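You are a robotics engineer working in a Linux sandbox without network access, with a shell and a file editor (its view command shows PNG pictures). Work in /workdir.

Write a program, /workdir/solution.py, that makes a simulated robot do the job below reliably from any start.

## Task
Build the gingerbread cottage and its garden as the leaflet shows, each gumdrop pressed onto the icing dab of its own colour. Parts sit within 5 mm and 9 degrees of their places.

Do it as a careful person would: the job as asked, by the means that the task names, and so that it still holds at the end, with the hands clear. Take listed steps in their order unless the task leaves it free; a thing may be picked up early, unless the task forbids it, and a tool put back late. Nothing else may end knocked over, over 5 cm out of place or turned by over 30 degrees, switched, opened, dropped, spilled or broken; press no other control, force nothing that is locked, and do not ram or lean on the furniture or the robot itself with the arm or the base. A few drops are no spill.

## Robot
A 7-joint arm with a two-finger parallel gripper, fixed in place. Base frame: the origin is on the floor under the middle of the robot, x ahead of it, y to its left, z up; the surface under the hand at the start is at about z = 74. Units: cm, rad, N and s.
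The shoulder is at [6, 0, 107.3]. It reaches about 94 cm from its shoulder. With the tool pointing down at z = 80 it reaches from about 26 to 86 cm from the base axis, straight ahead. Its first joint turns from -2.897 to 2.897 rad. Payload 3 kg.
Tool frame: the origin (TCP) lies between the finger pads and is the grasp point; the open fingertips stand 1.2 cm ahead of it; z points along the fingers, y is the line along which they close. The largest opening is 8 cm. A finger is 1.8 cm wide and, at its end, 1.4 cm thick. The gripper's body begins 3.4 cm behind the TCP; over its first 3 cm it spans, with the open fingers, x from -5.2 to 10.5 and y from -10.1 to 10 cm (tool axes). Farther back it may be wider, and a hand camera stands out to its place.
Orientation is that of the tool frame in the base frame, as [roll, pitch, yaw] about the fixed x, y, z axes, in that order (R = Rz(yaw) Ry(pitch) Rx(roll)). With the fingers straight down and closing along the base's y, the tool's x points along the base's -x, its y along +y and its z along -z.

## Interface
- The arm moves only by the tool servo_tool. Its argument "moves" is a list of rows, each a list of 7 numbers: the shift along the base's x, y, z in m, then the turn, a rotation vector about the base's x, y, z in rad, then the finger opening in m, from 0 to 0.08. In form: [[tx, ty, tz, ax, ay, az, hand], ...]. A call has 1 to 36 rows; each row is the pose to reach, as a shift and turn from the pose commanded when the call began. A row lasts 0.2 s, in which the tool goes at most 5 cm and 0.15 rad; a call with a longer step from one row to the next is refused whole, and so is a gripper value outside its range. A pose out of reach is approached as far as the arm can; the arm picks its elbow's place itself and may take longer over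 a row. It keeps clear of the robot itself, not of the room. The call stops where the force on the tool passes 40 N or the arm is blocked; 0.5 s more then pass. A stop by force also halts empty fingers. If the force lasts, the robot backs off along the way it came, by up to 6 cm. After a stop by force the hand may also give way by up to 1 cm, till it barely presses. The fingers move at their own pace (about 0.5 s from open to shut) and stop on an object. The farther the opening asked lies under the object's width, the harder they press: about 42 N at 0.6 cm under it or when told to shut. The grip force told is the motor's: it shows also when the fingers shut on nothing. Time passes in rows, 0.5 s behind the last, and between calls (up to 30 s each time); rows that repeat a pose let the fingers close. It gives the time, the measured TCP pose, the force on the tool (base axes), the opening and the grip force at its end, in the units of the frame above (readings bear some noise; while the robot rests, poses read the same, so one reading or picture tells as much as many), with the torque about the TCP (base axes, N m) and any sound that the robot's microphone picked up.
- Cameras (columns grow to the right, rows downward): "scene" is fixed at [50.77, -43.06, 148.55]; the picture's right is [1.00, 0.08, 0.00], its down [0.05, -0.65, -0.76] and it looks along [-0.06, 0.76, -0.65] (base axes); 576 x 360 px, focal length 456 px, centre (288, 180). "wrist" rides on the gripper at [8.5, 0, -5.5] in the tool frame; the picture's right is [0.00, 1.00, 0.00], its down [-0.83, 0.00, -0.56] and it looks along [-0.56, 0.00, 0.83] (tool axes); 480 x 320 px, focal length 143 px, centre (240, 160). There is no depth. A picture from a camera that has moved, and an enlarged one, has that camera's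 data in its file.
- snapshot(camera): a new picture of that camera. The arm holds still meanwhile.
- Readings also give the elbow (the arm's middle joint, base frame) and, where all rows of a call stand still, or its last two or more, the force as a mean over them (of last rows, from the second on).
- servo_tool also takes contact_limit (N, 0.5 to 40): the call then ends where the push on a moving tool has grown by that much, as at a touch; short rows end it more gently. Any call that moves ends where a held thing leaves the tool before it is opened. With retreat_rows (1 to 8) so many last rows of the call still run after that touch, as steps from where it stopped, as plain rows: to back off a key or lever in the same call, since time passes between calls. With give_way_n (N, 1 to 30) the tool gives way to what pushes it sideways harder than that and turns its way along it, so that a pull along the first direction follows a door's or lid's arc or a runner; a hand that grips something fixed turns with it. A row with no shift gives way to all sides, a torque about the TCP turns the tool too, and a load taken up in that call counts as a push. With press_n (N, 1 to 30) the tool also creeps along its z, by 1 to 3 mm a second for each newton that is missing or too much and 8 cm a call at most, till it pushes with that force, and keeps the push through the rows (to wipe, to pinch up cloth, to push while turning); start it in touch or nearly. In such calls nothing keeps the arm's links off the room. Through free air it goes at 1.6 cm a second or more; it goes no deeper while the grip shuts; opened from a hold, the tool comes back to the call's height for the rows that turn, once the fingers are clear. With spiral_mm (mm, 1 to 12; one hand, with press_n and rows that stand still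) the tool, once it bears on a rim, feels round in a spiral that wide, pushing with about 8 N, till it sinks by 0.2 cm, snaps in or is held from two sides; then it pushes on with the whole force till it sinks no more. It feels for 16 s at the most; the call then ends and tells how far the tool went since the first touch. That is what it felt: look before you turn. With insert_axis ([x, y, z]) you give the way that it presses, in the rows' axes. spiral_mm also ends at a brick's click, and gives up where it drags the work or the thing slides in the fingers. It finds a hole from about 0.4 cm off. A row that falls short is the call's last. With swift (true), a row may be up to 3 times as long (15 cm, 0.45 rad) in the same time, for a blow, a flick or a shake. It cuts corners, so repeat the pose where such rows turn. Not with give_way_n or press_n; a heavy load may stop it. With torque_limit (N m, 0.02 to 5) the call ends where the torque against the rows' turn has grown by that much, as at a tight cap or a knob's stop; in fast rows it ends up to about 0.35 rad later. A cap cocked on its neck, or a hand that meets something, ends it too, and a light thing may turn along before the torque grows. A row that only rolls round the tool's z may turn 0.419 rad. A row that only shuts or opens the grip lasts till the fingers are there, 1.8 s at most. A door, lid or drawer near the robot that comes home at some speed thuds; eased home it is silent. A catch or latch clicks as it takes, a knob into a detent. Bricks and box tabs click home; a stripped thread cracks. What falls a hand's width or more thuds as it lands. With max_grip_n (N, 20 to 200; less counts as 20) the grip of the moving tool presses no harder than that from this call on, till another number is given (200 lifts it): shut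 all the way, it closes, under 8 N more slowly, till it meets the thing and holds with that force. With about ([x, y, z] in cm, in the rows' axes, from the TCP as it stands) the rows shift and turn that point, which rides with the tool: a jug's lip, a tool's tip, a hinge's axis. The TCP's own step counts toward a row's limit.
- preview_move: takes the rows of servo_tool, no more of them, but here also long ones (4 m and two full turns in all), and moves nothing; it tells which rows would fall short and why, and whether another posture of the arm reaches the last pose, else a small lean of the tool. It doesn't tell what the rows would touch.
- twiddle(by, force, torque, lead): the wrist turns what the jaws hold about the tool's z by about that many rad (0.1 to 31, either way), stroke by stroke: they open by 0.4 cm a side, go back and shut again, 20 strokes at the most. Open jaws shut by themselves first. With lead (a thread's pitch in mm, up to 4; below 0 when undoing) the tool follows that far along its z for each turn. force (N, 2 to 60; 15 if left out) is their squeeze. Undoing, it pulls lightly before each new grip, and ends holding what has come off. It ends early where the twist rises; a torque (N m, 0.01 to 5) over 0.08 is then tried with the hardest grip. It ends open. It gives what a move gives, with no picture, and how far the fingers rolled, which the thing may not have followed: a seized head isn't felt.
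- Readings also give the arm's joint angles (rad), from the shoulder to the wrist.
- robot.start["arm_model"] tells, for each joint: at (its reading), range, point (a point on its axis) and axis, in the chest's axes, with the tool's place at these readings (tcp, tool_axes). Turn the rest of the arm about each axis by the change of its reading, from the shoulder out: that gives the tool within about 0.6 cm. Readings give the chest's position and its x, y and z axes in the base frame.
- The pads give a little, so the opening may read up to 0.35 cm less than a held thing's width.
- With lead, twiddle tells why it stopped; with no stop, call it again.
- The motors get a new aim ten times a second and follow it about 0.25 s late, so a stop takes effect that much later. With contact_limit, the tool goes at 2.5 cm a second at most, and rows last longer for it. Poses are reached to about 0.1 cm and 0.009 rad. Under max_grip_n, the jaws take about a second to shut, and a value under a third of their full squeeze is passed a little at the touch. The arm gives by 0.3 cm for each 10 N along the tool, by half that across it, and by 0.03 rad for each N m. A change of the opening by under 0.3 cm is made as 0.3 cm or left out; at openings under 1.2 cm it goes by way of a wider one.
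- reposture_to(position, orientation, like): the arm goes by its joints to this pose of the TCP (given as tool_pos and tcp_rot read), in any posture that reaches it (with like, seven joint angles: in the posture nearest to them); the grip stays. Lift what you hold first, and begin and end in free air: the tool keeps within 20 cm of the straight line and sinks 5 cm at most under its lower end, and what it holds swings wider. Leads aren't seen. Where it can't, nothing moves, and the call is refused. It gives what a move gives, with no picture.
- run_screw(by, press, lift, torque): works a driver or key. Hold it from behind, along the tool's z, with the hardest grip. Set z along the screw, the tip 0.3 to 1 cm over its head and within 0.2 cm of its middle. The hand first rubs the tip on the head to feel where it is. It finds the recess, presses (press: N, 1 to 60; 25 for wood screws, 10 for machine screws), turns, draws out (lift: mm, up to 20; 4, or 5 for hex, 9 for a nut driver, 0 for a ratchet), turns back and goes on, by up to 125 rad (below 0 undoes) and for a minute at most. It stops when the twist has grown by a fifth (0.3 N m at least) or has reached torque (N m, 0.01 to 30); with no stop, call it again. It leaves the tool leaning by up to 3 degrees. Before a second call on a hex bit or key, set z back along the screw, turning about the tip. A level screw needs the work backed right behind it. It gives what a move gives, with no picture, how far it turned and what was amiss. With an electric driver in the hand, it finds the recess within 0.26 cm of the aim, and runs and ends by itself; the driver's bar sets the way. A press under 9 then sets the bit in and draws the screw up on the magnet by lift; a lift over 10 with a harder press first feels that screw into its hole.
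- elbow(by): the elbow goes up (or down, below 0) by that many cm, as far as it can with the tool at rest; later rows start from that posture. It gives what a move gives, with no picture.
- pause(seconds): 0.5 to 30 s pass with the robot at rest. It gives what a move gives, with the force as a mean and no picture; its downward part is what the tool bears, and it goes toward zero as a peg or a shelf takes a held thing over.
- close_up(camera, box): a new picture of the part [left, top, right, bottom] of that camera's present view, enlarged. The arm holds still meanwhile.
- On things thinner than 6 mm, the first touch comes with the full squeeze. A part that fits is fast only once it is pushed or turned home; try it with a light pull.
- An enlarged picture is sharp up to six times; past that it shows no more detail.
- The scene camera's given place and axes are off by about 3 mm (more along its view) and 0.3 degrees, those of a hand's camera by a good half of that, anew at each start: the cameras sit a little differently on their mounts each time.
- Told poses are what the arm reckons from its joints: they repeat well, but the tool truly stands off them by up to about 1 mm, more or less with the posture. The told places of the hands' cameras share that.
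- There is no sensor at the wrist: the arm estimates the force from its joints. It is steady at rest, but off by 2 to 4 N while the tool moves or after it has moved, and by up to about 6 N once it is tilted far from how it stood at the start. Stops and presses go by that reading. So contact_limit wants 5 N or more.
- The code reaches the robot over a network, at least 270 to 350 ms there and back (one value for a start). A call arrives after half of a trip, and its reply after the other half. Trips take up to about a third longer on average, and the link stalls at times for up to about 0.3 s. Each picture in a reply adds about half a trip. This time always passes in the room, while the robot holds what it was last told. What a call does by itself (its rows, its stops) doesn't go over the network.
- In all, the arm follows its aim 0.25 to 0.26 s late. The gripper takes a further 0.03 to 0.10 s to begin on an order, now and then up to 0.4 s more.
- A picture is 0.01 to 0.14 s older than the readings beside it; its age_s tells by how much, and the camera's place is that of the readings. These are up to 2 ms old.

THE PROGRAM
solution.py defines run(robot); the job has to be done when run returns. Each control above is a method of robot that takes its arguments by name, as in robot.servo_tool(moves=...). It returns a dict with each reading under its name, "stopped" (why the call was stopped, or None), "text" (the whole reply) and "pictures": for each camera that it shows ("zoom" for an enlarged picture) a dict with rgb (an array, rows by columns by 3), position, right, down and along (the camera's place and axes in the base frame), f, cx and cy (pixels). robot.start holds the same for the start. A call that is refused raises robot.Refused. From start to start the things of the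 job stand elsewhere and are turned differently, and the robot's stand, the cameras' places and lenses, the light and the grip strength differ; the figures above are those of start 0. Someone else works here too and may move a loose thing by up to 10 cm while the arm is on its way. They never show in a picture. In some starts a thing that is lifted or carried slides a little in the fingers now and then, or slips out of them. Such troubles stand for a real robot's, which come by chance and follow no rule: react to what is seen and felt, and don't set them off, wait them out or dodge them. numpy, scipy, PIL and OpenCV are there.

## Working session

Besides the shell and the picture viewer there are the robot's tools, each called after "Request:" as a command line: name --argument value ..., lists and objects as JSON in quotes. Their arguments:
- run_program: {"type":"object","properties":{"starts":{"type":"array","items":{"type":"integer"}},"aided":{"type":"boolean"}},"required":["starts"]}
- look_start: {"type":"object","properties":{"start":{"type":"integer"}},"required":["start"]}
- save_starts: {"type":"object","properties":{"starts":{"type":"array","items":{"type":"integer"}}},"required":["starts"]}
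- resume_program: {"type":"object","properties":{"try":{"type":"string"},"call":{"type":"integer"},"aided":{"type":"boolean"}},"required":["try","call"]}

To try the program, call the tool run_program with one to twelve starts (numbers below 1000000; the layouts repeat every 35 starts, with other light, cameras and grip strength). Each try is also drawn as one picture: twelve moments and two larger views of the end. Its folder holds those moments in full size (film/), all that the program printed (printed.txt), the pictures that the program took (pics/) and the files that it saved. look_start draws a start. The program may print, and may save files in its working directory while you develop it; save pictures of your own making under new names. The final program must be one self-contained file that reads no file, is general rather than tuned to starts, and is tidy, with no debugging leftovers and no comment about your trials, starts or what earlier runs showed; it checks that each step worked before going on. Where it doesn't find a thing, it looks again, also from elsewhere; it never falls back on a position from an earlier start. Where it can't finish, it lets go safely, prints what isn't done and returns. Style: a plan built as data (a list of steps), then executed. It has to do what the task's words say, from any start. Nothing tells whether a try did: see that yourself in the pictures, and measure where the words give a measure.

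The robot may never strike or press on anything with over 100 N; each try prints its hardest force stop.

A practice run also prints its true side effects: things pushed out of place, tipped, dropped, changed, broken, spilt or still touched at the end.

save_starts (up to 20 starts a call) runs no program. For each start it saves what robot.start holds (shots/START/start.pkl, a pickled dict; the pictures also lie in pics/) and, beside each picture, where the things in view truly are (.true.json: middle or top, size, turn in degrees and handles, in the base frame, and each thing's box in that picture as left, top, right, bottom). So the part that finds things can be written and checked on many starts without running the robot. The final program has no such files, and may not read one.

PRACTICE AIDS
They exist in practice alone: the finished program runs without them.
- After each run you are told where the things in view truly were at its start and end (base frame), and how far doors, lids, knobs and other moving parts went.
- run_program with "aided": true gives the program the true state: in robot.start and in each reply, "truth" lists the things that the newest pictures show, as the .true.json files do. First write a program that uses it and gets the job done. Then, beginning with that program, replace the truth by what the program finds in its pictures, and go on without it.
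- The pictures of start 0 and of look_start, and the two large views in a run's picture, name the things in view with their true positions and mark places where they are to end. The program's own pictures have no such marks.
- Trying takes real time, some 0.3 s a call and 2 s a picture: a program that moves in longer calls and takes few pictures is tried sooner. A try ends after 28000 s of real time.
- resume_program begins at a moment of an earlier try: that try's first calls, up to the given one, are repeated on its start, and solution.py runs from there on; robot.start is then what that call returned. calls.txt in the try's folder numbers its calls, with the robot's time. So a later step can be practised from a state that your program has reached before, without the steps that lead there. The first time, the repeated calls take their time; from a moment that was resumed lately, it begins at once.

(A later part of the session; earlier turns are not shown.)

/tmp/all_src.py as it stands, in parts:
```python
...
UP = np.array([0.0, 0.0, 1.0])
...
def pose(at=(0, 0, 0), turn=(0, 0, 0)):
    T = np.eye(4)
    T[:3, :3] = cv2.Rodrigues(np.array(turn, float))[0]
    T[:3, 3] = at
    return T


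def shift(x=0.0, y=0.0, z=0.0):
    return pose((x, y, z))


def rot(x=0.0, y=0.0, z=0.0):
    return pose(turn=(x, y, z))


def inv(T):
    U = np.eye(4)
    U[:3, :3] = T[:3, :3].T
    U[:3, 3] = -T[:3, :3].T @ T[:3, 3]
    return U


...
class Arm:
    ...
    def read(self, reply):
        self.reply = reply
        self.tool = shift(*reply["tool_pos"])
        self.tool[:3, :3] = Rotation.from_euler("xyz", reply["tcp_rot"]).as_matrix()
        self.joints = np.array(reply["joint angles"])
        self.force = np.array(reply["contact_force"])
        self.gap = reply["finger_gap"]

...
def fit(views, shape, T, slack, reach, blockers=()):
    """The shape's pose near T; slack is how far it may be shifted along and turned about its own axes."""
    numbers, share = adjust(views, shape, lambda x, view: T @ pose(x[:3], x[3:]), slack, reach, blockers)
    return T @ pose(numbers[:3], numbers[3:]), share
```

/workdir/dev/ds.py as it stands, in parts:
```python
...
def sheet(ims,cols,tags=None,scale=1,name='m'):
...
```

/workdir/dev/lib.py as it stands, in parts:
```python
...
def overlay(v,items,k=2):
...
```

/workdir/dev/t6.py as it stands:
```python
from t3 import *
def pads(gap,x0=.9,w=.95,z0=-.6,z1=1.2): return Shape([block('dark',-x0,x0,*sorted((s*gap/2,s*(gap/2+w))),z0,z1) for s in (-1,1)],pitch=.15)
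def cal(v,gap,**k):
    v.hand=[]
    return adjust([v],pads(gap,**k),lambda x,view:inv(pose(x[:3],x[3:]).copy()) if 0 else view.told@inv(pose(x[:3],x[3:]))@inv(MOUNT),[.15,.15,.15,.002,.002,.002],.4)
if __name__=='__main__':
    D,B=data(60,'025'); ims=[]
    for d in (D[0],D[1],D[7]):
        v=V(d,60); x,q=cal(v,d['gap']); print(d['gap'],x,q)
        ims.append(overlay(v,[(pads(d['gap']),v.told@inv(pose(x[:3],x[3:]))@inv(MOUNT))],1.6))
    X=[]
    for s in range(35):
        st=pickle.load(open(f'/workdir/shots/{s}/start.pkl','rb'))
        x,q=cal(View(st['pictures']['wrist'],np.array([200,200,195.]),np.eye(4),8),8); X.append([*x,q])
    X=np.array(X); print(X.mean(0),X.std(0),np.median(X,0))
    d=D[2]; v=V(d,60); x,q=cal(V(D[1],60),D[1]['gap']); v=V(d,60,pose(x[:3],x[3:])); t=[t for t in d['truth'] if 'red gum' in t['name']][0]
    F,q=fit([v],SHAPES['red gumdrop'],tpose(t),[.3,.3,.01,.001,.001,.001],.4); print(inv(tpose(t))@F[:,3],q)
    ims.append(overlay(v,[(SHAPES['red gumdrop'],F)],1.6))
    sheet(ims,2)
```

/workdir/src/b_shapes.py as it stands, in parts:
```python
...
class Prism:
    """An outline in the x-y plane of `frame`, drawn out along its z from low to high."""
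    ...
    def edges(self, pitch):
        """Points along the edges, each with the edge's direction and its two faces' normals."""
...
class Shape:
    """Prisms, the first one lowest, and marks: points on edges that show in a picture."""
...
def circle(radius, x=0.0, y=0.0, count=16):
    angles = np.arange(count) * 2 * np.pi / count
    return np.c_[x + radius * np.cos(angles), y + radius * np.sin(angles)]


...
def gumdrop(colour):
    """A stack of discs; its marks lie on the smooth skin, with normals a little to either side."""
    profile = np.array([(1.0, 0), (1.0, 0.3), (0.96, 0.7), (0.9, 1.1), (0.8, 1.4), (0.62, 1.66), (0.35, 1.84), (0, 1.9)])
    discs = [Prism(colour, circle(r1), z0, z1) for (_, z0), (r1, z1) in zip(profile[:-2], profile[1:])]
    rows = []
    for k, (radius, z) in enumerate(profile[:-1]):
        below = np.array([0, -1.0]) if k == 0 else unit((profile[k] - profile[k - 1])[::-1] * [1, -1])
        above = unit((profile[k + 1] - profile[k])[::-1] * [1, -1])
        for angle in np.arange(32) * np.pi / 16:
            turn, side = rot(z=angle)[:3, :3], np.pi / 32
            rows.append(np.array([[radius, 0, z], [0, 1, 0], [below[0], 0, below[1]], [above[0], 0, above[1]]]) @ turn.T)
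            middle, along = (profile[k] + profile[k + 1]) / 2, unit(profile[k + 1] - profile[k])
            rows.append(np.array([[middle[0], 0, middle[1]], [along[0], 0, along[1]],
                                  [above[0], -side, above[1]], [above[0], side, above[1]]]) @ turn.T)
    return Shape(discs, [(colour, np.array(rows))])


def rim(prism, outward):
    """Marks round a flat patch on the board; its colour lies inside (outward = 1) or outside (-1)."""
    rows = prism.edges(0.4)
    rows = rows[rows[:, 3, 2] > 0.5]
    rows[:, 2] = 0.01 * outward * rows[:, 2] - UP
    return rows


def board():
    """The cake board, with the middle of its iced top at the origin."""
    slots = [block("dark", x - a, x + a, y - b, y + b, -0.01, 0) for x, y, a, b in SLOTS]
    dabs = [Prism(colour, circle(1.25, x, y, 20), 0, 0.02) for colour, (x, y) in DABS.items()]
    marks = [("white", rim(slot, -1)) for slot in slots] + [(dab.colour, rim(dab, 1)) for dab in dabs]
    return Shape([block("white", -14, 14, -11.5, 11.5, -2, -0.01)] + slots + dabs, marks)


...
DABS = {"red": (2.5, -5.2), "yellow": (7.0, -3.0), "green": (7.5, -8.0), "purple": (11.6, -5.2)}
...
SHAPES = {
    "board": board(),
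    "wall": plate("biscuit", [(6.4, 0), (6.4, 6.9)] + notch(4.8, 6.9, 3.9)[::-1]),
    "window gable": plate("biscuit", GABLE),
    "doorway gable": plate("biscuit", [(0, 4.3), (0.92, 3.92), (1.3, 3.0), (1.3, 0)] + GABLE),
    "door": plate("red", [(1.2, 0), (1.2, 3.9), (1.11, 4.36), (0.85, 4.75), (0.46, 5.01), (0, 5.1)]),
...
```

View /workdir/pics/m.png

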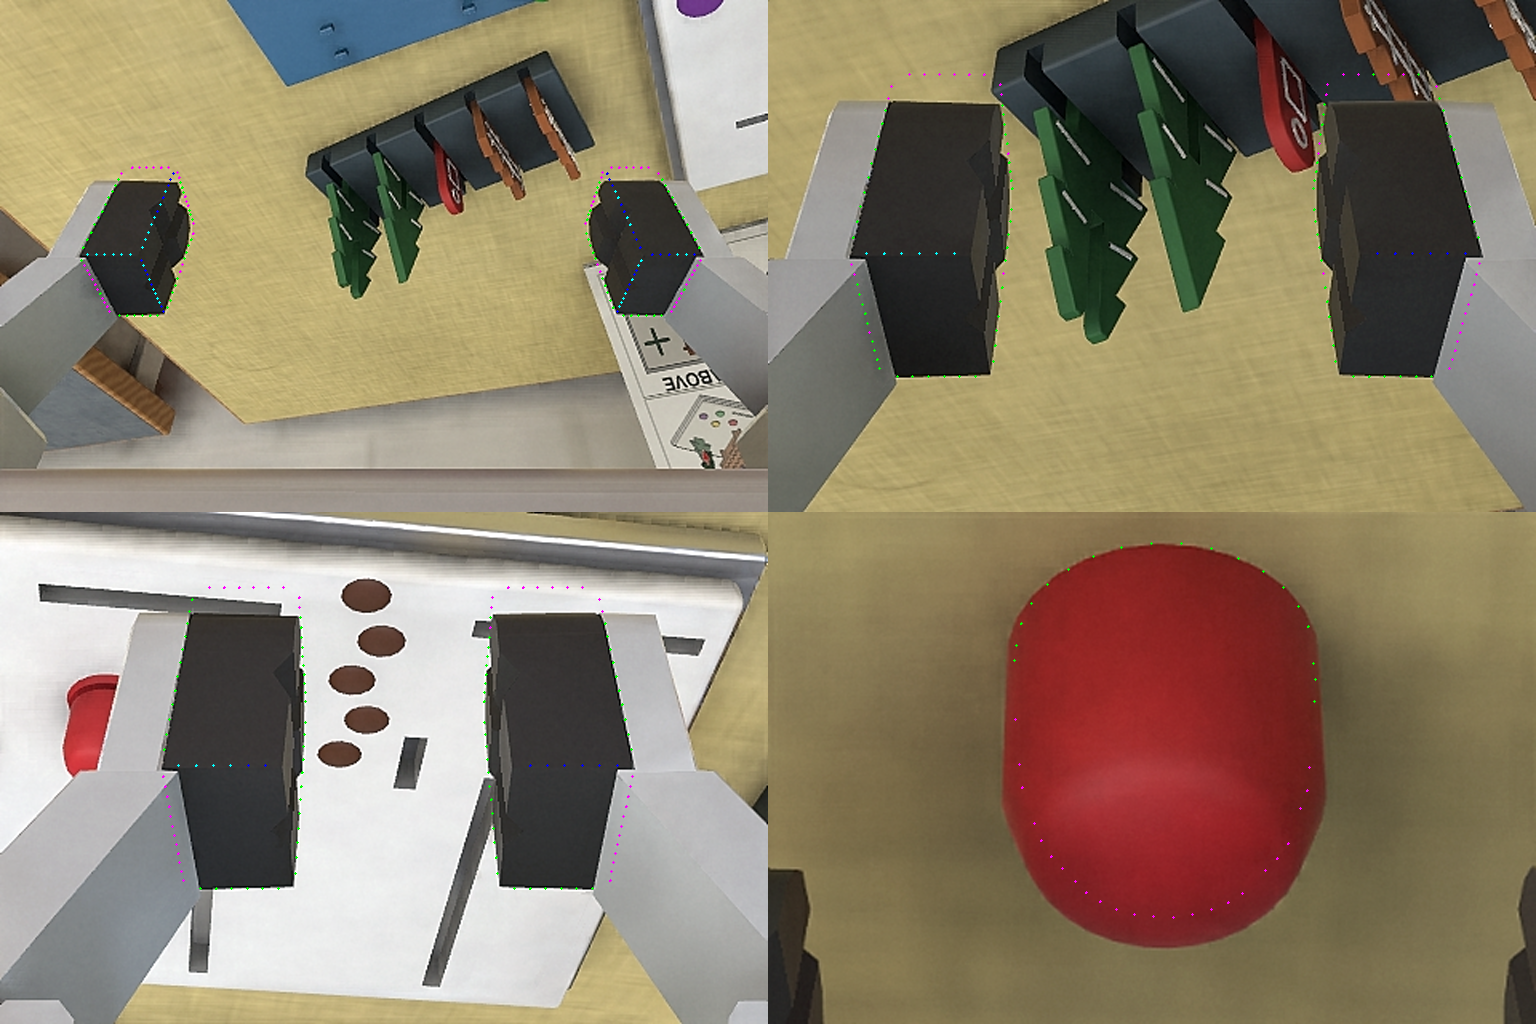

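```bash
cd /workdir; python3 - <<'E'
s=open('src/b_shapes.py').read()
s=s.replace("[(1.0, 0), (1.0, 0.3), (0.96, 0.7), (0.9, 1.1), (0.8, 1.4), (0.62, 1.66), (0.35, 1.84), (0, 1.9)]","[(1.02, 0), (1.01, 0.4), (1.0, 0.8), (0.98, 1.25), (0.88, 1.54), (0.7, 1.78), (0.37, 1.92), (0, 1.95)]")
s=s.replace('''def rim(prism, outward):
    """Marks round a flat patch on the board; its colour lies inside (outward = 1) or outside (-1)."""
    rows = prism.edges(0.4)
    rows = rows[rows[:, 3, 2] > 0.5]
    rows[:, 2] = 0.01 * outward * rows[:, 2] - UP
    return rows
''','''def rim(slot):
    """Marks round a slot's mouth, with the icing on their inner side."""
    rows = slot.edges(0.3)
    rows = rows[rows[:, 3, 2] > 0.5]
    rows[:, 2] = -0.01 * rows[:, 2] - UP
    return rows
''')
s=s.replace('circle(1.25, x, y, 20), 0, 0.02)','circle(1.21, x, y, 24), 0, 0.3)').replace('''[("white", rim(slot, -1)) for slot in slots] + [(dab.colour, rim(dab, 1)) for dab in dabs]''','''[("white", rim(slot)) for slot in slots] + [(dab.colour, dab.edges(0.4)) for dab in dabs]''')
s+='''

def pads(gap):
    """The two dark finger pads in the tool's frame."""
    outline = [(-0.9, -0.6), (0.9, -0.6), (0.9, 0.88), (0.58, 1.2), (-0.58, 1.2), (-0.9, 0.88)]
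    return Shape([Prism("dark", outline, low, low + 0.95, rot(x=np.pi / 2)) for low in (gap / 2, -gap / 2 - 0.95)], pitch=0.15)
'''
open('src/b_shapes.py','w').write(s)
s=open('dev/t6.py').read()
s=s.replace(s.split('\n')[1]+'\n','').replace('v.hand=[]','v.hand=v.hand[2:]').replace("inv(pose(x[:3],x[3:]).copy()) if 0 else ","")
s=s.replace("    sheet(ims,2)","""    d=D[4]; v=V(d,60,pose(x[:3],x[3:])); F2,q=fit([v],SHAPES['board'],B,[.3,.3,.01,.001,.001,.001],.4); ims[0]=overlay(v,[(SHAPES['board'],F2),(SHAPES['red gumdrop'],fit([v],SHAPES['red gumdrop'],F2@shift(*DABS['red'],.3),[.3,.3,.01,.001,.001,.001],.4)[0])],1.6)
    sheet(ims,2,scale=.7)""")
open('dev/t6.py','w').write(s)
E
cd dev; python3 t6.py
```

```text
7.99 [-0.106 -0.023 -0.019  0.    -0.     0.   ] 0.9080459770114943
3.0 [-0.106 -0.007 -0.052 -0.    -0.     0.001] 0.9195402298850575
1.78 [-0.106 -0.027 -0.103 -0.    -0.    -0.   ] 0.9885057471264368
[-0.035 -0.025  0.065  0.    -0.     0.     0.863] [0.075 0.085 0.151 0.    0.    0.    0.069] [-0.035 -0.036  0.083  0.    -0.     0.     0.871]
[0.151 0.019 0.014 1.   ] 1.0
```

View /workdir/pics/m.png

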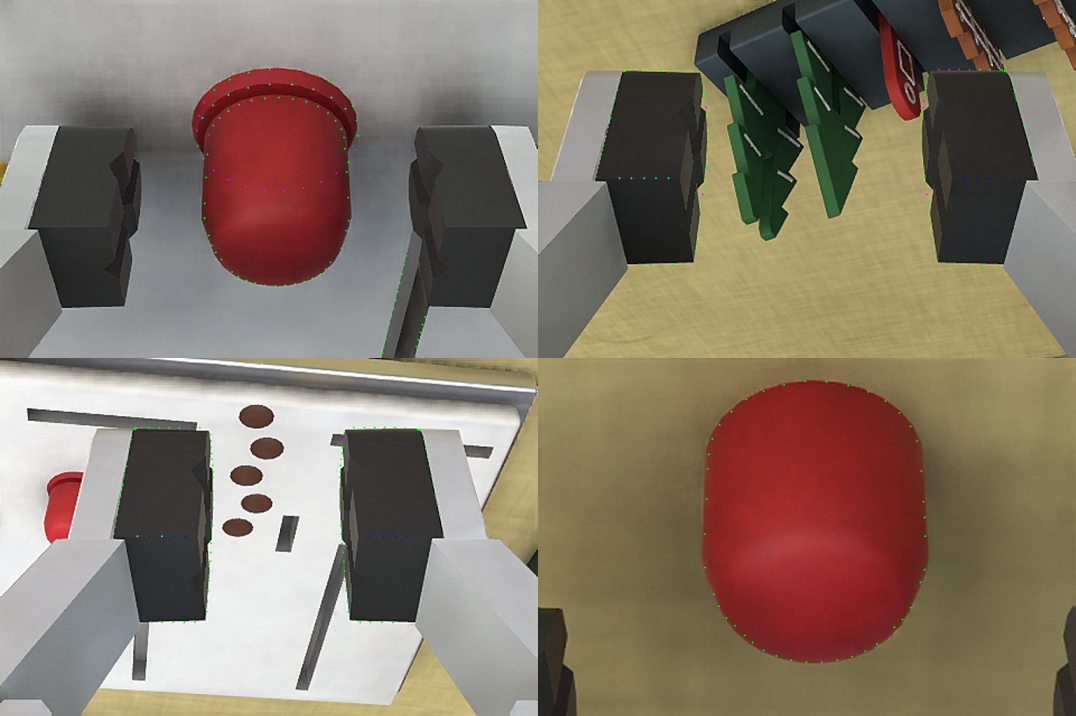

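```bash
cd /workdir; wc src/*.py dev/*.py; cat src/a_core.py src/b_shapes.py
```

```text
  196   861  7327 src/a_core.py
  176  1343  9526 src/b_shapes.py
  210  1540 11904 src/c_view.py
   13    60   597 dev/an.py
    7    26   339 dev/an2.py
   10    62   663 dev/an3.py
    7    32   424 dev/an4.py
   12    55   578 dev/an5.py
    5    44   544 dev/an6.py
   41   120  2224 dev/base.py
   53   151  3010 dev/cal1.py
    6    16   284 dev/cal2.py
   23    66  1281 dev/cal3.py
   35   183  2398 dev/col1.py
   51   182  3229 dev/d1.py
   20    50  1078 dev/d2.py
   35   139  2392 dev/d3.py
   13    47   745 dev/ds.py
   15    54   582 dev/hook.py
   25   100  1732 dev/lib.py
   18    50   869 dev/mont.py
   16    30   788 dev/o1.py
   18    46  1341 dev/o2.py
   21    63  1027 dev/o3.py
   14    40   584 dev/o4.py
   37    79  1861 dev/r1.py
   48    97  2359 dev/r2.py
    8    51   510 dev/t1.py
   12    46   794 dev/t2.py
   25   135  1607 dev/t3.py
    9    25   669 dev/t4.py
   29   145  2111 dev/t5.py
   19    58  1289 dev/t6.py
   27    59  1469 dev/tools.py
 1254  6055 68135 total
import itertools

import cv2
import numpy as np
from scipy import ndimage
from scipy.spatial.transform import Rotation

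TABLE = 74.0
UP = np.array([0.0, 0.0, 1.0])


class Trouble(Exception):
    """A step could not be done."""


# ------------------------------------------------------------------ poses (4 x 4, cm)

def pose(at=(0, 0, 0), turn=(0, 0, 0)):
    T = np.eye(4)
    T[:3, :3] = cv2.Rodrigues(np.array(turn, float))[0]
    T[:3, 3] = at
    return T


def shift(x=0.0, y=0.0, z=0.0):
    return pose((x, y, z))


def rot(x=0.0, y=0.0, z=0.0):
    return pose(turn=(x, y, z))


def inv(T):
    U = np.eye(4)
    U[:3, :3] = T[:3, :3].T
    U[:3, 3] = -T[:3, :3].T @ T[:3, 3]
    return U


def apply(T, points):
    return np.asarray(points, float) @ T[:3, :3].T + T[:3, 3]


def rotvec(T):
    return Rotation.from_matrix(T[:3, :3]).as_rotvec()


def yaw_of(T):
    return np.arctan2(T[1, 0], T[0, 0])


def wrap(angle):
    return (angle + np.pi) % (2 * np.pi) - np.pi


def unit(v):
    return v / np.maximum(np.linalg.norm(v, axis=-1, keepdims=True), 1e-9)


def hand_down(heading, tilt=0.0):
    """Fingers down, the camera looking along heading; tilt swings the fingers that way."""
    return rot(z=heading) @ rot(y=np.pi - tilt)


# ------------------------------------------------------------------ the arm

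class Arm:
    """Kinematics and motion. Keeps the commanded pose, from which the rows count."""

    def __init__(self, robot):
        self.robot = robot
        start, model = robot.start, robot.start["arm_model"]
        chest = shift(*start["chest position"])
        chest[:3, :3] = np.array(start["chest axes"]).T
        self.points = apply(chest, model["point"])
        self.axes = unit(np.array(model["axis"]) @ chest[:3, :3].T)
        self.zero = np.array(model["at"])
        self.limits = np.array(model["range"])
        self.shoulder = self.points[0]
        self.read(start)
        self.home = self.tool.copy()
        self.aim = self.tool.copy()
        self.opening = 8.0
        self.crashes = 0

    def read(self, reply):
        self.reply = reply
        self.tool = shift(*reply["tool_pos"])
        self.tool[:3, :3] = Rotation.from_euler("xyz", reply["tcp_rot"]).as_matrix()
        self.joints = np.array(reply["joint angles"])
        self.force = np.array(reply["contact_force"])
        self.gap = reply["finger_gap"]

    def azimuth(self, point):
        return np.arctan2(point[1] - self.shoulder[1], point[0] - self.shoulder[0])

    def radius(self, point):
        return np.hypot(*(point[:2] - self.shoulder[:2]))

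    def polar(self, azimuth, radius, z):
        return np.array([*(self.shoulder[:2] + radius * np.array([np.cos(azimuth), np.sin(azimuth)])), z])

    def forward(self, q):
        """The tool's pose, the joints' points and their axes at the angles q."""
        T, points, axes = np.eye(4), [], []
        for point, axis, angle in zip(self.points, self.axes, q - self.zero):
            points.append(apply(T, point))
            axes.append(T[:3, :3] @ axis)
            step = pose(turn=axis * angle)
            step[:3, 3] = point - step[:3, :3] @ point
            T = T @ step
        return T @ self.home, np.array(points), np.array(axes)

    def solve(self, T):
        """Elbow-up joint angles for the pose T, or None if it isn't within easy reach."""
        azimuth = self.azimuth(T[:3, 3])
        middle = self.limits[6].mean()
        roll = middle + wrap(azimuth - np.arctan2(-T[0, 1], T[1, 1]) - middle)
        q = np.array([azimuth, 0.5, 0.0, 1.6, 0.0, 1.0, roll])
        low, high = self.limits[:, 0] + 0.12, self.limits[:, 1] - 0.12
        low[3] = 0.8
        for _ in range(25):
            now, points, axes = self.forward(q)
            error = np.r_[T[:3, 3] - now[:3, 3], 30 * rotvec(T @ inv(now))]
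            if np.abs(error).max() < 0.05:
                q[6] = middle + wrap(q[6] - middle)
                return q if low[6] < q[6] < high[6] else None
            J = np.c_[np.cross(axes, now[:3, 3] - points), 30 * axes].T
            step = J.T @ np.linalg.solve(J @ J.T + 2 * np.eye(6), error)
            q += step * min(1, 0.5 / np.abs(step).max())
            q[:6] = np.clip(q[:6], low[:6], high[:6])
        return None

    def line(self, start, end, step=4.0, swing=0.13):
        """Poses along the straight way from start to end."""
        way, turn = end[:3, 3] - start[:3, 3], rotvec(end @ inv(start))
        count = int(max(1, np.ceil(np.linalg.norm(way) / step), np.ceil(np.linalg.norm(turn) / swing)))
        poses = []
        for share in np.arange(1, count + 1) / count:
            T = pose(turn=turn * share) @ start
            T[:3, 3] = start[:3, 3] + way * share
            poses.append(T)
        return poses

    def arc(self, start, end):
        """Poses round the shoulder from start to end, rolling the way that the last joint allows."""
        a, b = start[:3, 3], end[:3, 3]
        sweep = wrap(self.azimuth(b) - self.azimuth(a))
        headings = [np.arctan2(-T[0, 1], T[1, 1]) for T in (start, end)]
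        goal = self.solve(end)
        likely = sweep if goal is None else goal[0] - self.joints[0] - goal[6] + self.joints[6]
        spin = likely + wrap(headings[1] - headings[0] - likely)
        rest = rotvec(rot(z=-spin) @ end @ inv(start))
        length = np.linalg.norm(b - a) + 0.1 * abs(sweep) * self.radius(b)
        count = int(np.ceil(max(length / 3.4, (abs(spin) + np.linalg.norm(rest)) / 0.115))) + 1
        shares = np.interp(np.arange(1, count + 1), [0, 1, count - 1, count], [0, 0.5, count - 1.5, count - 1]) \
            / (count - 1) if count > 2 else np.arange(1, count + 1) / count
        poses = []
        for share in shares:
            T = rot(z=spin * share) @ pose(turn=rest * share) @ start
            T[:3, 3] = self.polar(self.azimuth(a) + sweep * share,
                                  self.radius(a) + (self.radius(b) - self.radius(a)) * share,
                                  a[2] + (b[2] - a[2]) * share)
            poses.append(T)
        return poses

    def follow(self, poses, **options):
        """Sends the poses as rows. Returns why the arm stopped, or None."""
        poses = list(poses)
        while poses:
            rows = []
            while poses and len(rows) < 36:
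                turn = rotvec(poses[0] @ inv(self.aim))
                if rows and np.linalg.norm(turn) > 2.9:
                    break
                last = poses.pop(0)
                rows.append([*(last[:3, 3] - self.aim[:3, 3]) / 100, *turn, self.opening / 100])
            self.read(self.robot.servo_tool(moves=[[float(v) for v in row] for row in rows], **options))
            self.crashes += "crash" in self.reply["text"]
            astray = np.linalg.norm(self.tool[:3, 3] - last[:3, 3]) > 1.0
            if self.reply["stopped"] or astray:
                self.aim = self.tool.copy()
                return self.reply["stopped"] or "fell short"
            self.aim = last
        return None

    def move(self, *ends, step=4.0, **options):
        poses = [self.aim]
        for end in ends:
            poses += self.line(poses[-1], end, step)
        return self.follow(poses[1:], **options)

    def jaws(self, opening):
        self.opening = opening
        self.follow([self.aim])
        return self.gap


# ------------------------------------------------------------------ shapes

class Prism:
    """An outline in the x-y plane of `frame`, drawn out along its z from low to high."""

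    def __init__(self, colour, outline, low, high, frame=np.eye(4)):
        outline = np.array(outline, float)
        ahead = np.roll(outline, -1, 0)
        if (outline[:, 0] * ahead[:, 1] - outline[:, 1] * ahead[:, 0]).sum() < 0:
            outline = outline[::-1]
        self.colour, self.outline, self.low, self.high, self.frame = colour, outline, low, high, frame
        self.sides = np.roll(outline, -1, 0) - outline
        self.rings = apply(frame, [[[x, y, z] for x, y in outline] for z in (low, high)])

    def placed(self, T):
        return Prism(self.colour, self.outline, self.low, self.high, T @ self.frame)

    def edges(self, pitch):
        """Points along the edges, each with the edge's direction and its two faces' normals."""
        normals = unit(np.c_[self.sides[:, 1], -self.sides[:, 0], np.zeros(len(self.sides))]) @ self.frame[:3, :3].T
        axis, rows = self.frame[:3, 2], []
        for k, normal in enumerate(normals):
            (a, b), (c, d) = self.rings[:, k], self.rings[:, (k + 1) % len(normals)]
            for start, end, other in ((a, c, -axis), (b, d, axis), (a, b, normals[k - 1])):
                length = np.linalg.norm(end - start)
                if length > 0.22:
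                    count = max(1, round(length / pitch))
                    for share in (np.arange(count) + 1) / (count + 1):
                        rows.append([start + share * (end - start), (end - start) / length, normal, other])
        return np.reshape(rows, (-1, 4, 3))

    def cloud(self, pitch=0.7):
        """Points over both ends and the edges, for clearances."""
        low, high = self.outline.min(0), self.outline.max(0)
        grid = np.mgrid[low[0] + 0.2:high[0]:1.5 * pitch, low[1] + 0.2:high[1]:1.5 * pitch].reshape(2, -1).T
        grid = grid[self.contains(grid)]
        ends = [apply(self.frame, np.c_[grid, np.full(len(grid), z)]) for z in (self.low, self.high)]
        return np.concatenate([*self.rings, self.edges(pitch)[:, 0], *ends])

    def crossings(self, a, b):
        way, to = (b - a)[:, None], self.outline[None] - a[:, None]
        det = way[..., 0] * self.sides[:, 1] - way[..., 1] * self.sides[:, 0] + 1e-12
        t = (to[..., 0] * self.sides[:, 1] - to[..., 1] * self.sides[:, 0]) / det
        s = (to[..., 0] * way[..., 1] - to[..., 1] * way[..., 0]) / det
        return ((t >= 0) & (t < 1) & (s >= 0) & (s < 1)).sum(1)

    def contains(self, points):
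        return self.crossings(points, points + [313.7, 171.3]) % 2 == 1

    def hides(self, eye, points):
        """Which of the points can't be seen from eye because of this prism."""
        back = inv(self.frame)
        eye, way = apply(back, eye), apply(back, points) - apply(back, eye)
        ends = (np.array([[self.low], [self.high]]) - eye[2]) / (way[:, 2] + 1e-12)
        near, far = np.maximum(ends.min(0), 0), np.minimum(ends.max(0), 1)
        a, b = (eye[:2] + way[:, :2] * np.clip(t, 0, 1)[:, None] for t in (near, far))
        return (near < far) & ((self.crossings(a, b) > 0) | self.contains(a))


class Shape:
    """Prisms, the first one lowest, and marks: points on edges that show in a picture."""

    def __init__(self, prisms, marks=None, pitch=0.3):
        self.prisms = prisms
        marks = marks or [(prism.colour, prism.edges(pitch)) for prism in prisms]
        self.marks = np.concatenate([rows for _, rows in marks])
        self.colours = np.concatenate([[colour] * len(rows) for colour, rows in marks])
        self.cloud = np.concatenate([prism.cloud() for prism in prisms])
        self.low, self.high = self.cloud.min(0), self.cloud.max(0)
        self.middle = (self.low + self.high) / 2

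    def placed(self, T):
        return [prism.placed(T) for prism in self.prisms]


def rectangle(x0, x1, y0, y1):
    return [(x0, y0), (x1, y0), (x1, y1), (x0, y1)]


def block(colour, x0, x1, y0, y1, z0, z1):
    return Prism(colour, rectangle(x0, x1, y0, y1), z0, z1)


def circle(radius, x=0.0, y=0.0, count=16):
    angles = np.arange(count) * 2 * np.pi / count
    return np.c_[x + radius * np.cos(angles), y + radius * np.sin(angles)]


def plate(colour, half):
    """An upright biscuit, given by the right half of its outline, with its foot's middle at the origin."""
    outline = half + [(-x, z) for x, z in half[::-1] if x]
    return Shape([Prism(colour, outline, -0.3, 0.3, rot(x=np.pi / 2))], pitch=0.2)


def notch(x, mouth, floor):
    lip = mouth + np.sign(floor - mouth) * 0.28
    return [(x - 0.53, mouth), (x - 0.34, lip), (x - 0.34, floor), (x + 0.34, floor), (x + 0.34, lip), (x + 0.53, mouth)]


def gumdrop(colour):
    """A stack of discs; its marks lie on the smooth skin, with normals a little to either side."""
    profile = np.array([(1.02, 0), (1.01, 0.4), (1.0, 0.8), (0.98, 1.25), (0.88, 1.54), (0.7, 1.78), (0.37, 1.92), (0, 1.95)])
    discs = [Prism(colour, circle(r1), z0, z1) for (_, z0), (r1, z1) in zip(profile[:-2], profile[1:])]
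    rows = []
    for k, (radius, z) in enumerate(profile[:-1]):
        below = np.array([0, -1.0]) if k == 0 else unit((profile[k] - profile[k - 1])[::-1] * [1, -1])
        above = unit((profile[k + 1] - profile[k])[::-1] * [1, -1])
        for angle in np.arange(32) * np.pi / 16:
            turn, side = rot(z=angle)[:3, :3], np.pi / 32
            rows.append(np.array([[radius, 0, z], [0, 1, 0], [below[0], 0, below[1]], [above[0], 0, above[1]]]) @ turn.T)
            middle, along = (profile[k] + profile[k + 1]) / 2, unit(profile[k + 1] - profile[k])
            rows.append(np.array([[middle[0], 0, middle[1]], [along[0], 0, along[1]],
                                  [above[0], -side, above[1]], [above[0], side, above[1]]]) @ turn.T)
    return Shape(discs, [(colour, np.array(rows))])


def rim(slot):
    """Marks round a slot's mouth, with the icing on their inner side."""
    rows = slot.edges(0.3)
    rows = rows[rows[:, 3, 2] > 0.5]
    rows[:, 2] = -0.01 * rows[:, 2] - UP
    return rows


def board():
    """The cake board, with the middle of its iced top at the origin."""
    slots = [block("dark", x - a, x + a, y - b, y + b, -0.01, 0) for x, y, a, b in SLOTS]
    dabs = [Prism(colour, circle(1.21, x, y, 24), 0, 0.3) for colour, (x, y) in DABS.items()]
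    marks = [("white", rim(slot)) for slot in slots] + [(dab.colour, dab.edges(0.4)) for dab in dabs]
    return Shape([block("white", -14, 14, -11.5, 11.5, -2, -0.01)] + slots + dabs, marks)


SLOTS = [(-8.7, 3.5, 0.33, 6.46), (-0.3, 3.5, 0.33, 6.46), (-6.1, -3.4, 0.33, 1.26),
         (9.0, 5.5, 1.46, 0.33), (-10.0, -9.5, 3.06, 0.33), (1.2, -9.5, 3.06, 0.33)]
DABS = {"red": (2.5, -5.2), "yellow": (7.0, -3.0), "green": (7.5, -8.0), "purple": (11.6, -5.2)}
GABLE = notch(4.2, 0, 3.1) + [(5.8, 0), (5.8, 2.8), (6.67, 3.35), (7.78, 4.62), (7.22, 5.1), (6.56, 4.48), (0.2, 9.8)]
BOUGHS = [(1.4, 1.2), (3.2, 1.2), (1.8, 3.4), (2.6, 3.4), (1.35, 5.4), (1.9, 5.4)]
SHAPES = {
    "board": board(),
    "wall": plate("biscuit", [(6.4, 0), (6.4, 6.9)] + notch(4.8, 6.9, 3.9)[::-1]),
    "window gable": plate("biscuit", GABLE),
    "doorway gable": plate("biscuit", [(0, 4.3), (0.92, 3.92), (1.3, 3.0), (1.3, 0)] + GABLE),
    "door": plate("red", [(1.2, 0), (1.2, 3.9), (1.11, 4.36), (0.85, 4.75), (0.46, 5.01), (0, 5.1)]),
    "forked tree": plate("fir", [(1.4, 0)] + [(x, z + 1) for x, z in BOUGHS] + [(0.95, 8)] + notch(0, 8, 4.4)[:2:-1]),
    "pointed tree": plate("fir", notch(0, 0, 3.6)[3:] + [(1.4, 0)] + BOUGHS + [(0, 8.6)]),
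    "fence": plate("biscuit", [(3, 0), (3, 3.4), (2.25, 4.2), (1.5, 3.4), (0.75, 4.2), (0, 3.4)]),
    "roof": Shape([block("biscuit", -4.15, 4.15, -6.4, 6.4, 0, 0.6)]
                  + [block("pink", -0.83, 0.83, y - 0.83, y + 0.83, 0.6, 2.0) for y in (-4, 0, 4)]),
    "wafer": Shape([Prism("wafer", circle(0.7), -6, 6, shift(z=0.7) @ rot(x=np.pi / 2))]),
    "big rack": Shape([block("dark", -6.45, 6.45, -8.0, 8.0, 0, 2.0)]),
    "small rack": Shape([block("dark", -3.7, 3.7, -8.9, 8.9, 0, 2.0)]),
    "leaflet": Shape([Prism("paper", rectangle(-21, 21, 0, 29.7), -0.3, 0, rot(x=1.09))], pitch=1.0),
    **{colour + " gumdrop": gumdrop(colour) for colour in DABS},
}
RACKS = {
    "big rack": [("wall", -5.7), ("wall", -1.9), ("window gable", 1.9), ("doorway gable", 5.7)],
    "small rack": [("forked tree", -7.2), ("pointed tree", -3.6), ("door", 0), ("fence", 3.6), ("fence", 7.2)],
}


def hand_boxes(gap):
    """The hand as boxes (x0, x1, y0, y1, z0, z1) in the tool's frame: fingers first."""
    finger = [(0.9, 0, 1.4, -0.7, 1.2), (1.0, 0.7, 1.8, -1.3, -0.7), (1.0, 1.0, 2.2, -1.9, -1.3), (1.1, 1.1, 2.6, -3.4, -1.9)]
    boxes = [(-x, x, *sorted((side * (gap / 2 + a), side * (gap / 2 + b))), z0, z1)
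             for x, a, b, z0, z1 in finger for side in (-1, 1)]
    return np.array(boxes + [(-2.0, 2.0, -10.1, 10.1, -6.0, -3.4), (-3.0, 3.0, -10.3, 10.3, -11, -6.0),
                             (-5.3, -2.0, -2.5, 2.5, -7.0, -3.4), (6.8, 10.7, -1.6, 1.6, -9.5, -4.6),
                             (2.0, 7.0, -1.0, 1.0, -9.5, -6.5), (-6.0, 6.0, -6.0, 6.0, -28, -10.5)])


def pads(gap):
    """The two dark finger pads in the tool's frame."""
    outline = [(-0.9, -0.6), (0.9, -0.6), (0.9, 0.88), (0.58, 1.2), (-0.58, 1.2), (-0.9, 0.88)]
    return Shape([Prism("dark", outline, low, low + 0.95, rot(x=np.pi / 2)) for low in (gap / 2, -gap / 2 - 0.95)], pitch=0.15)
```

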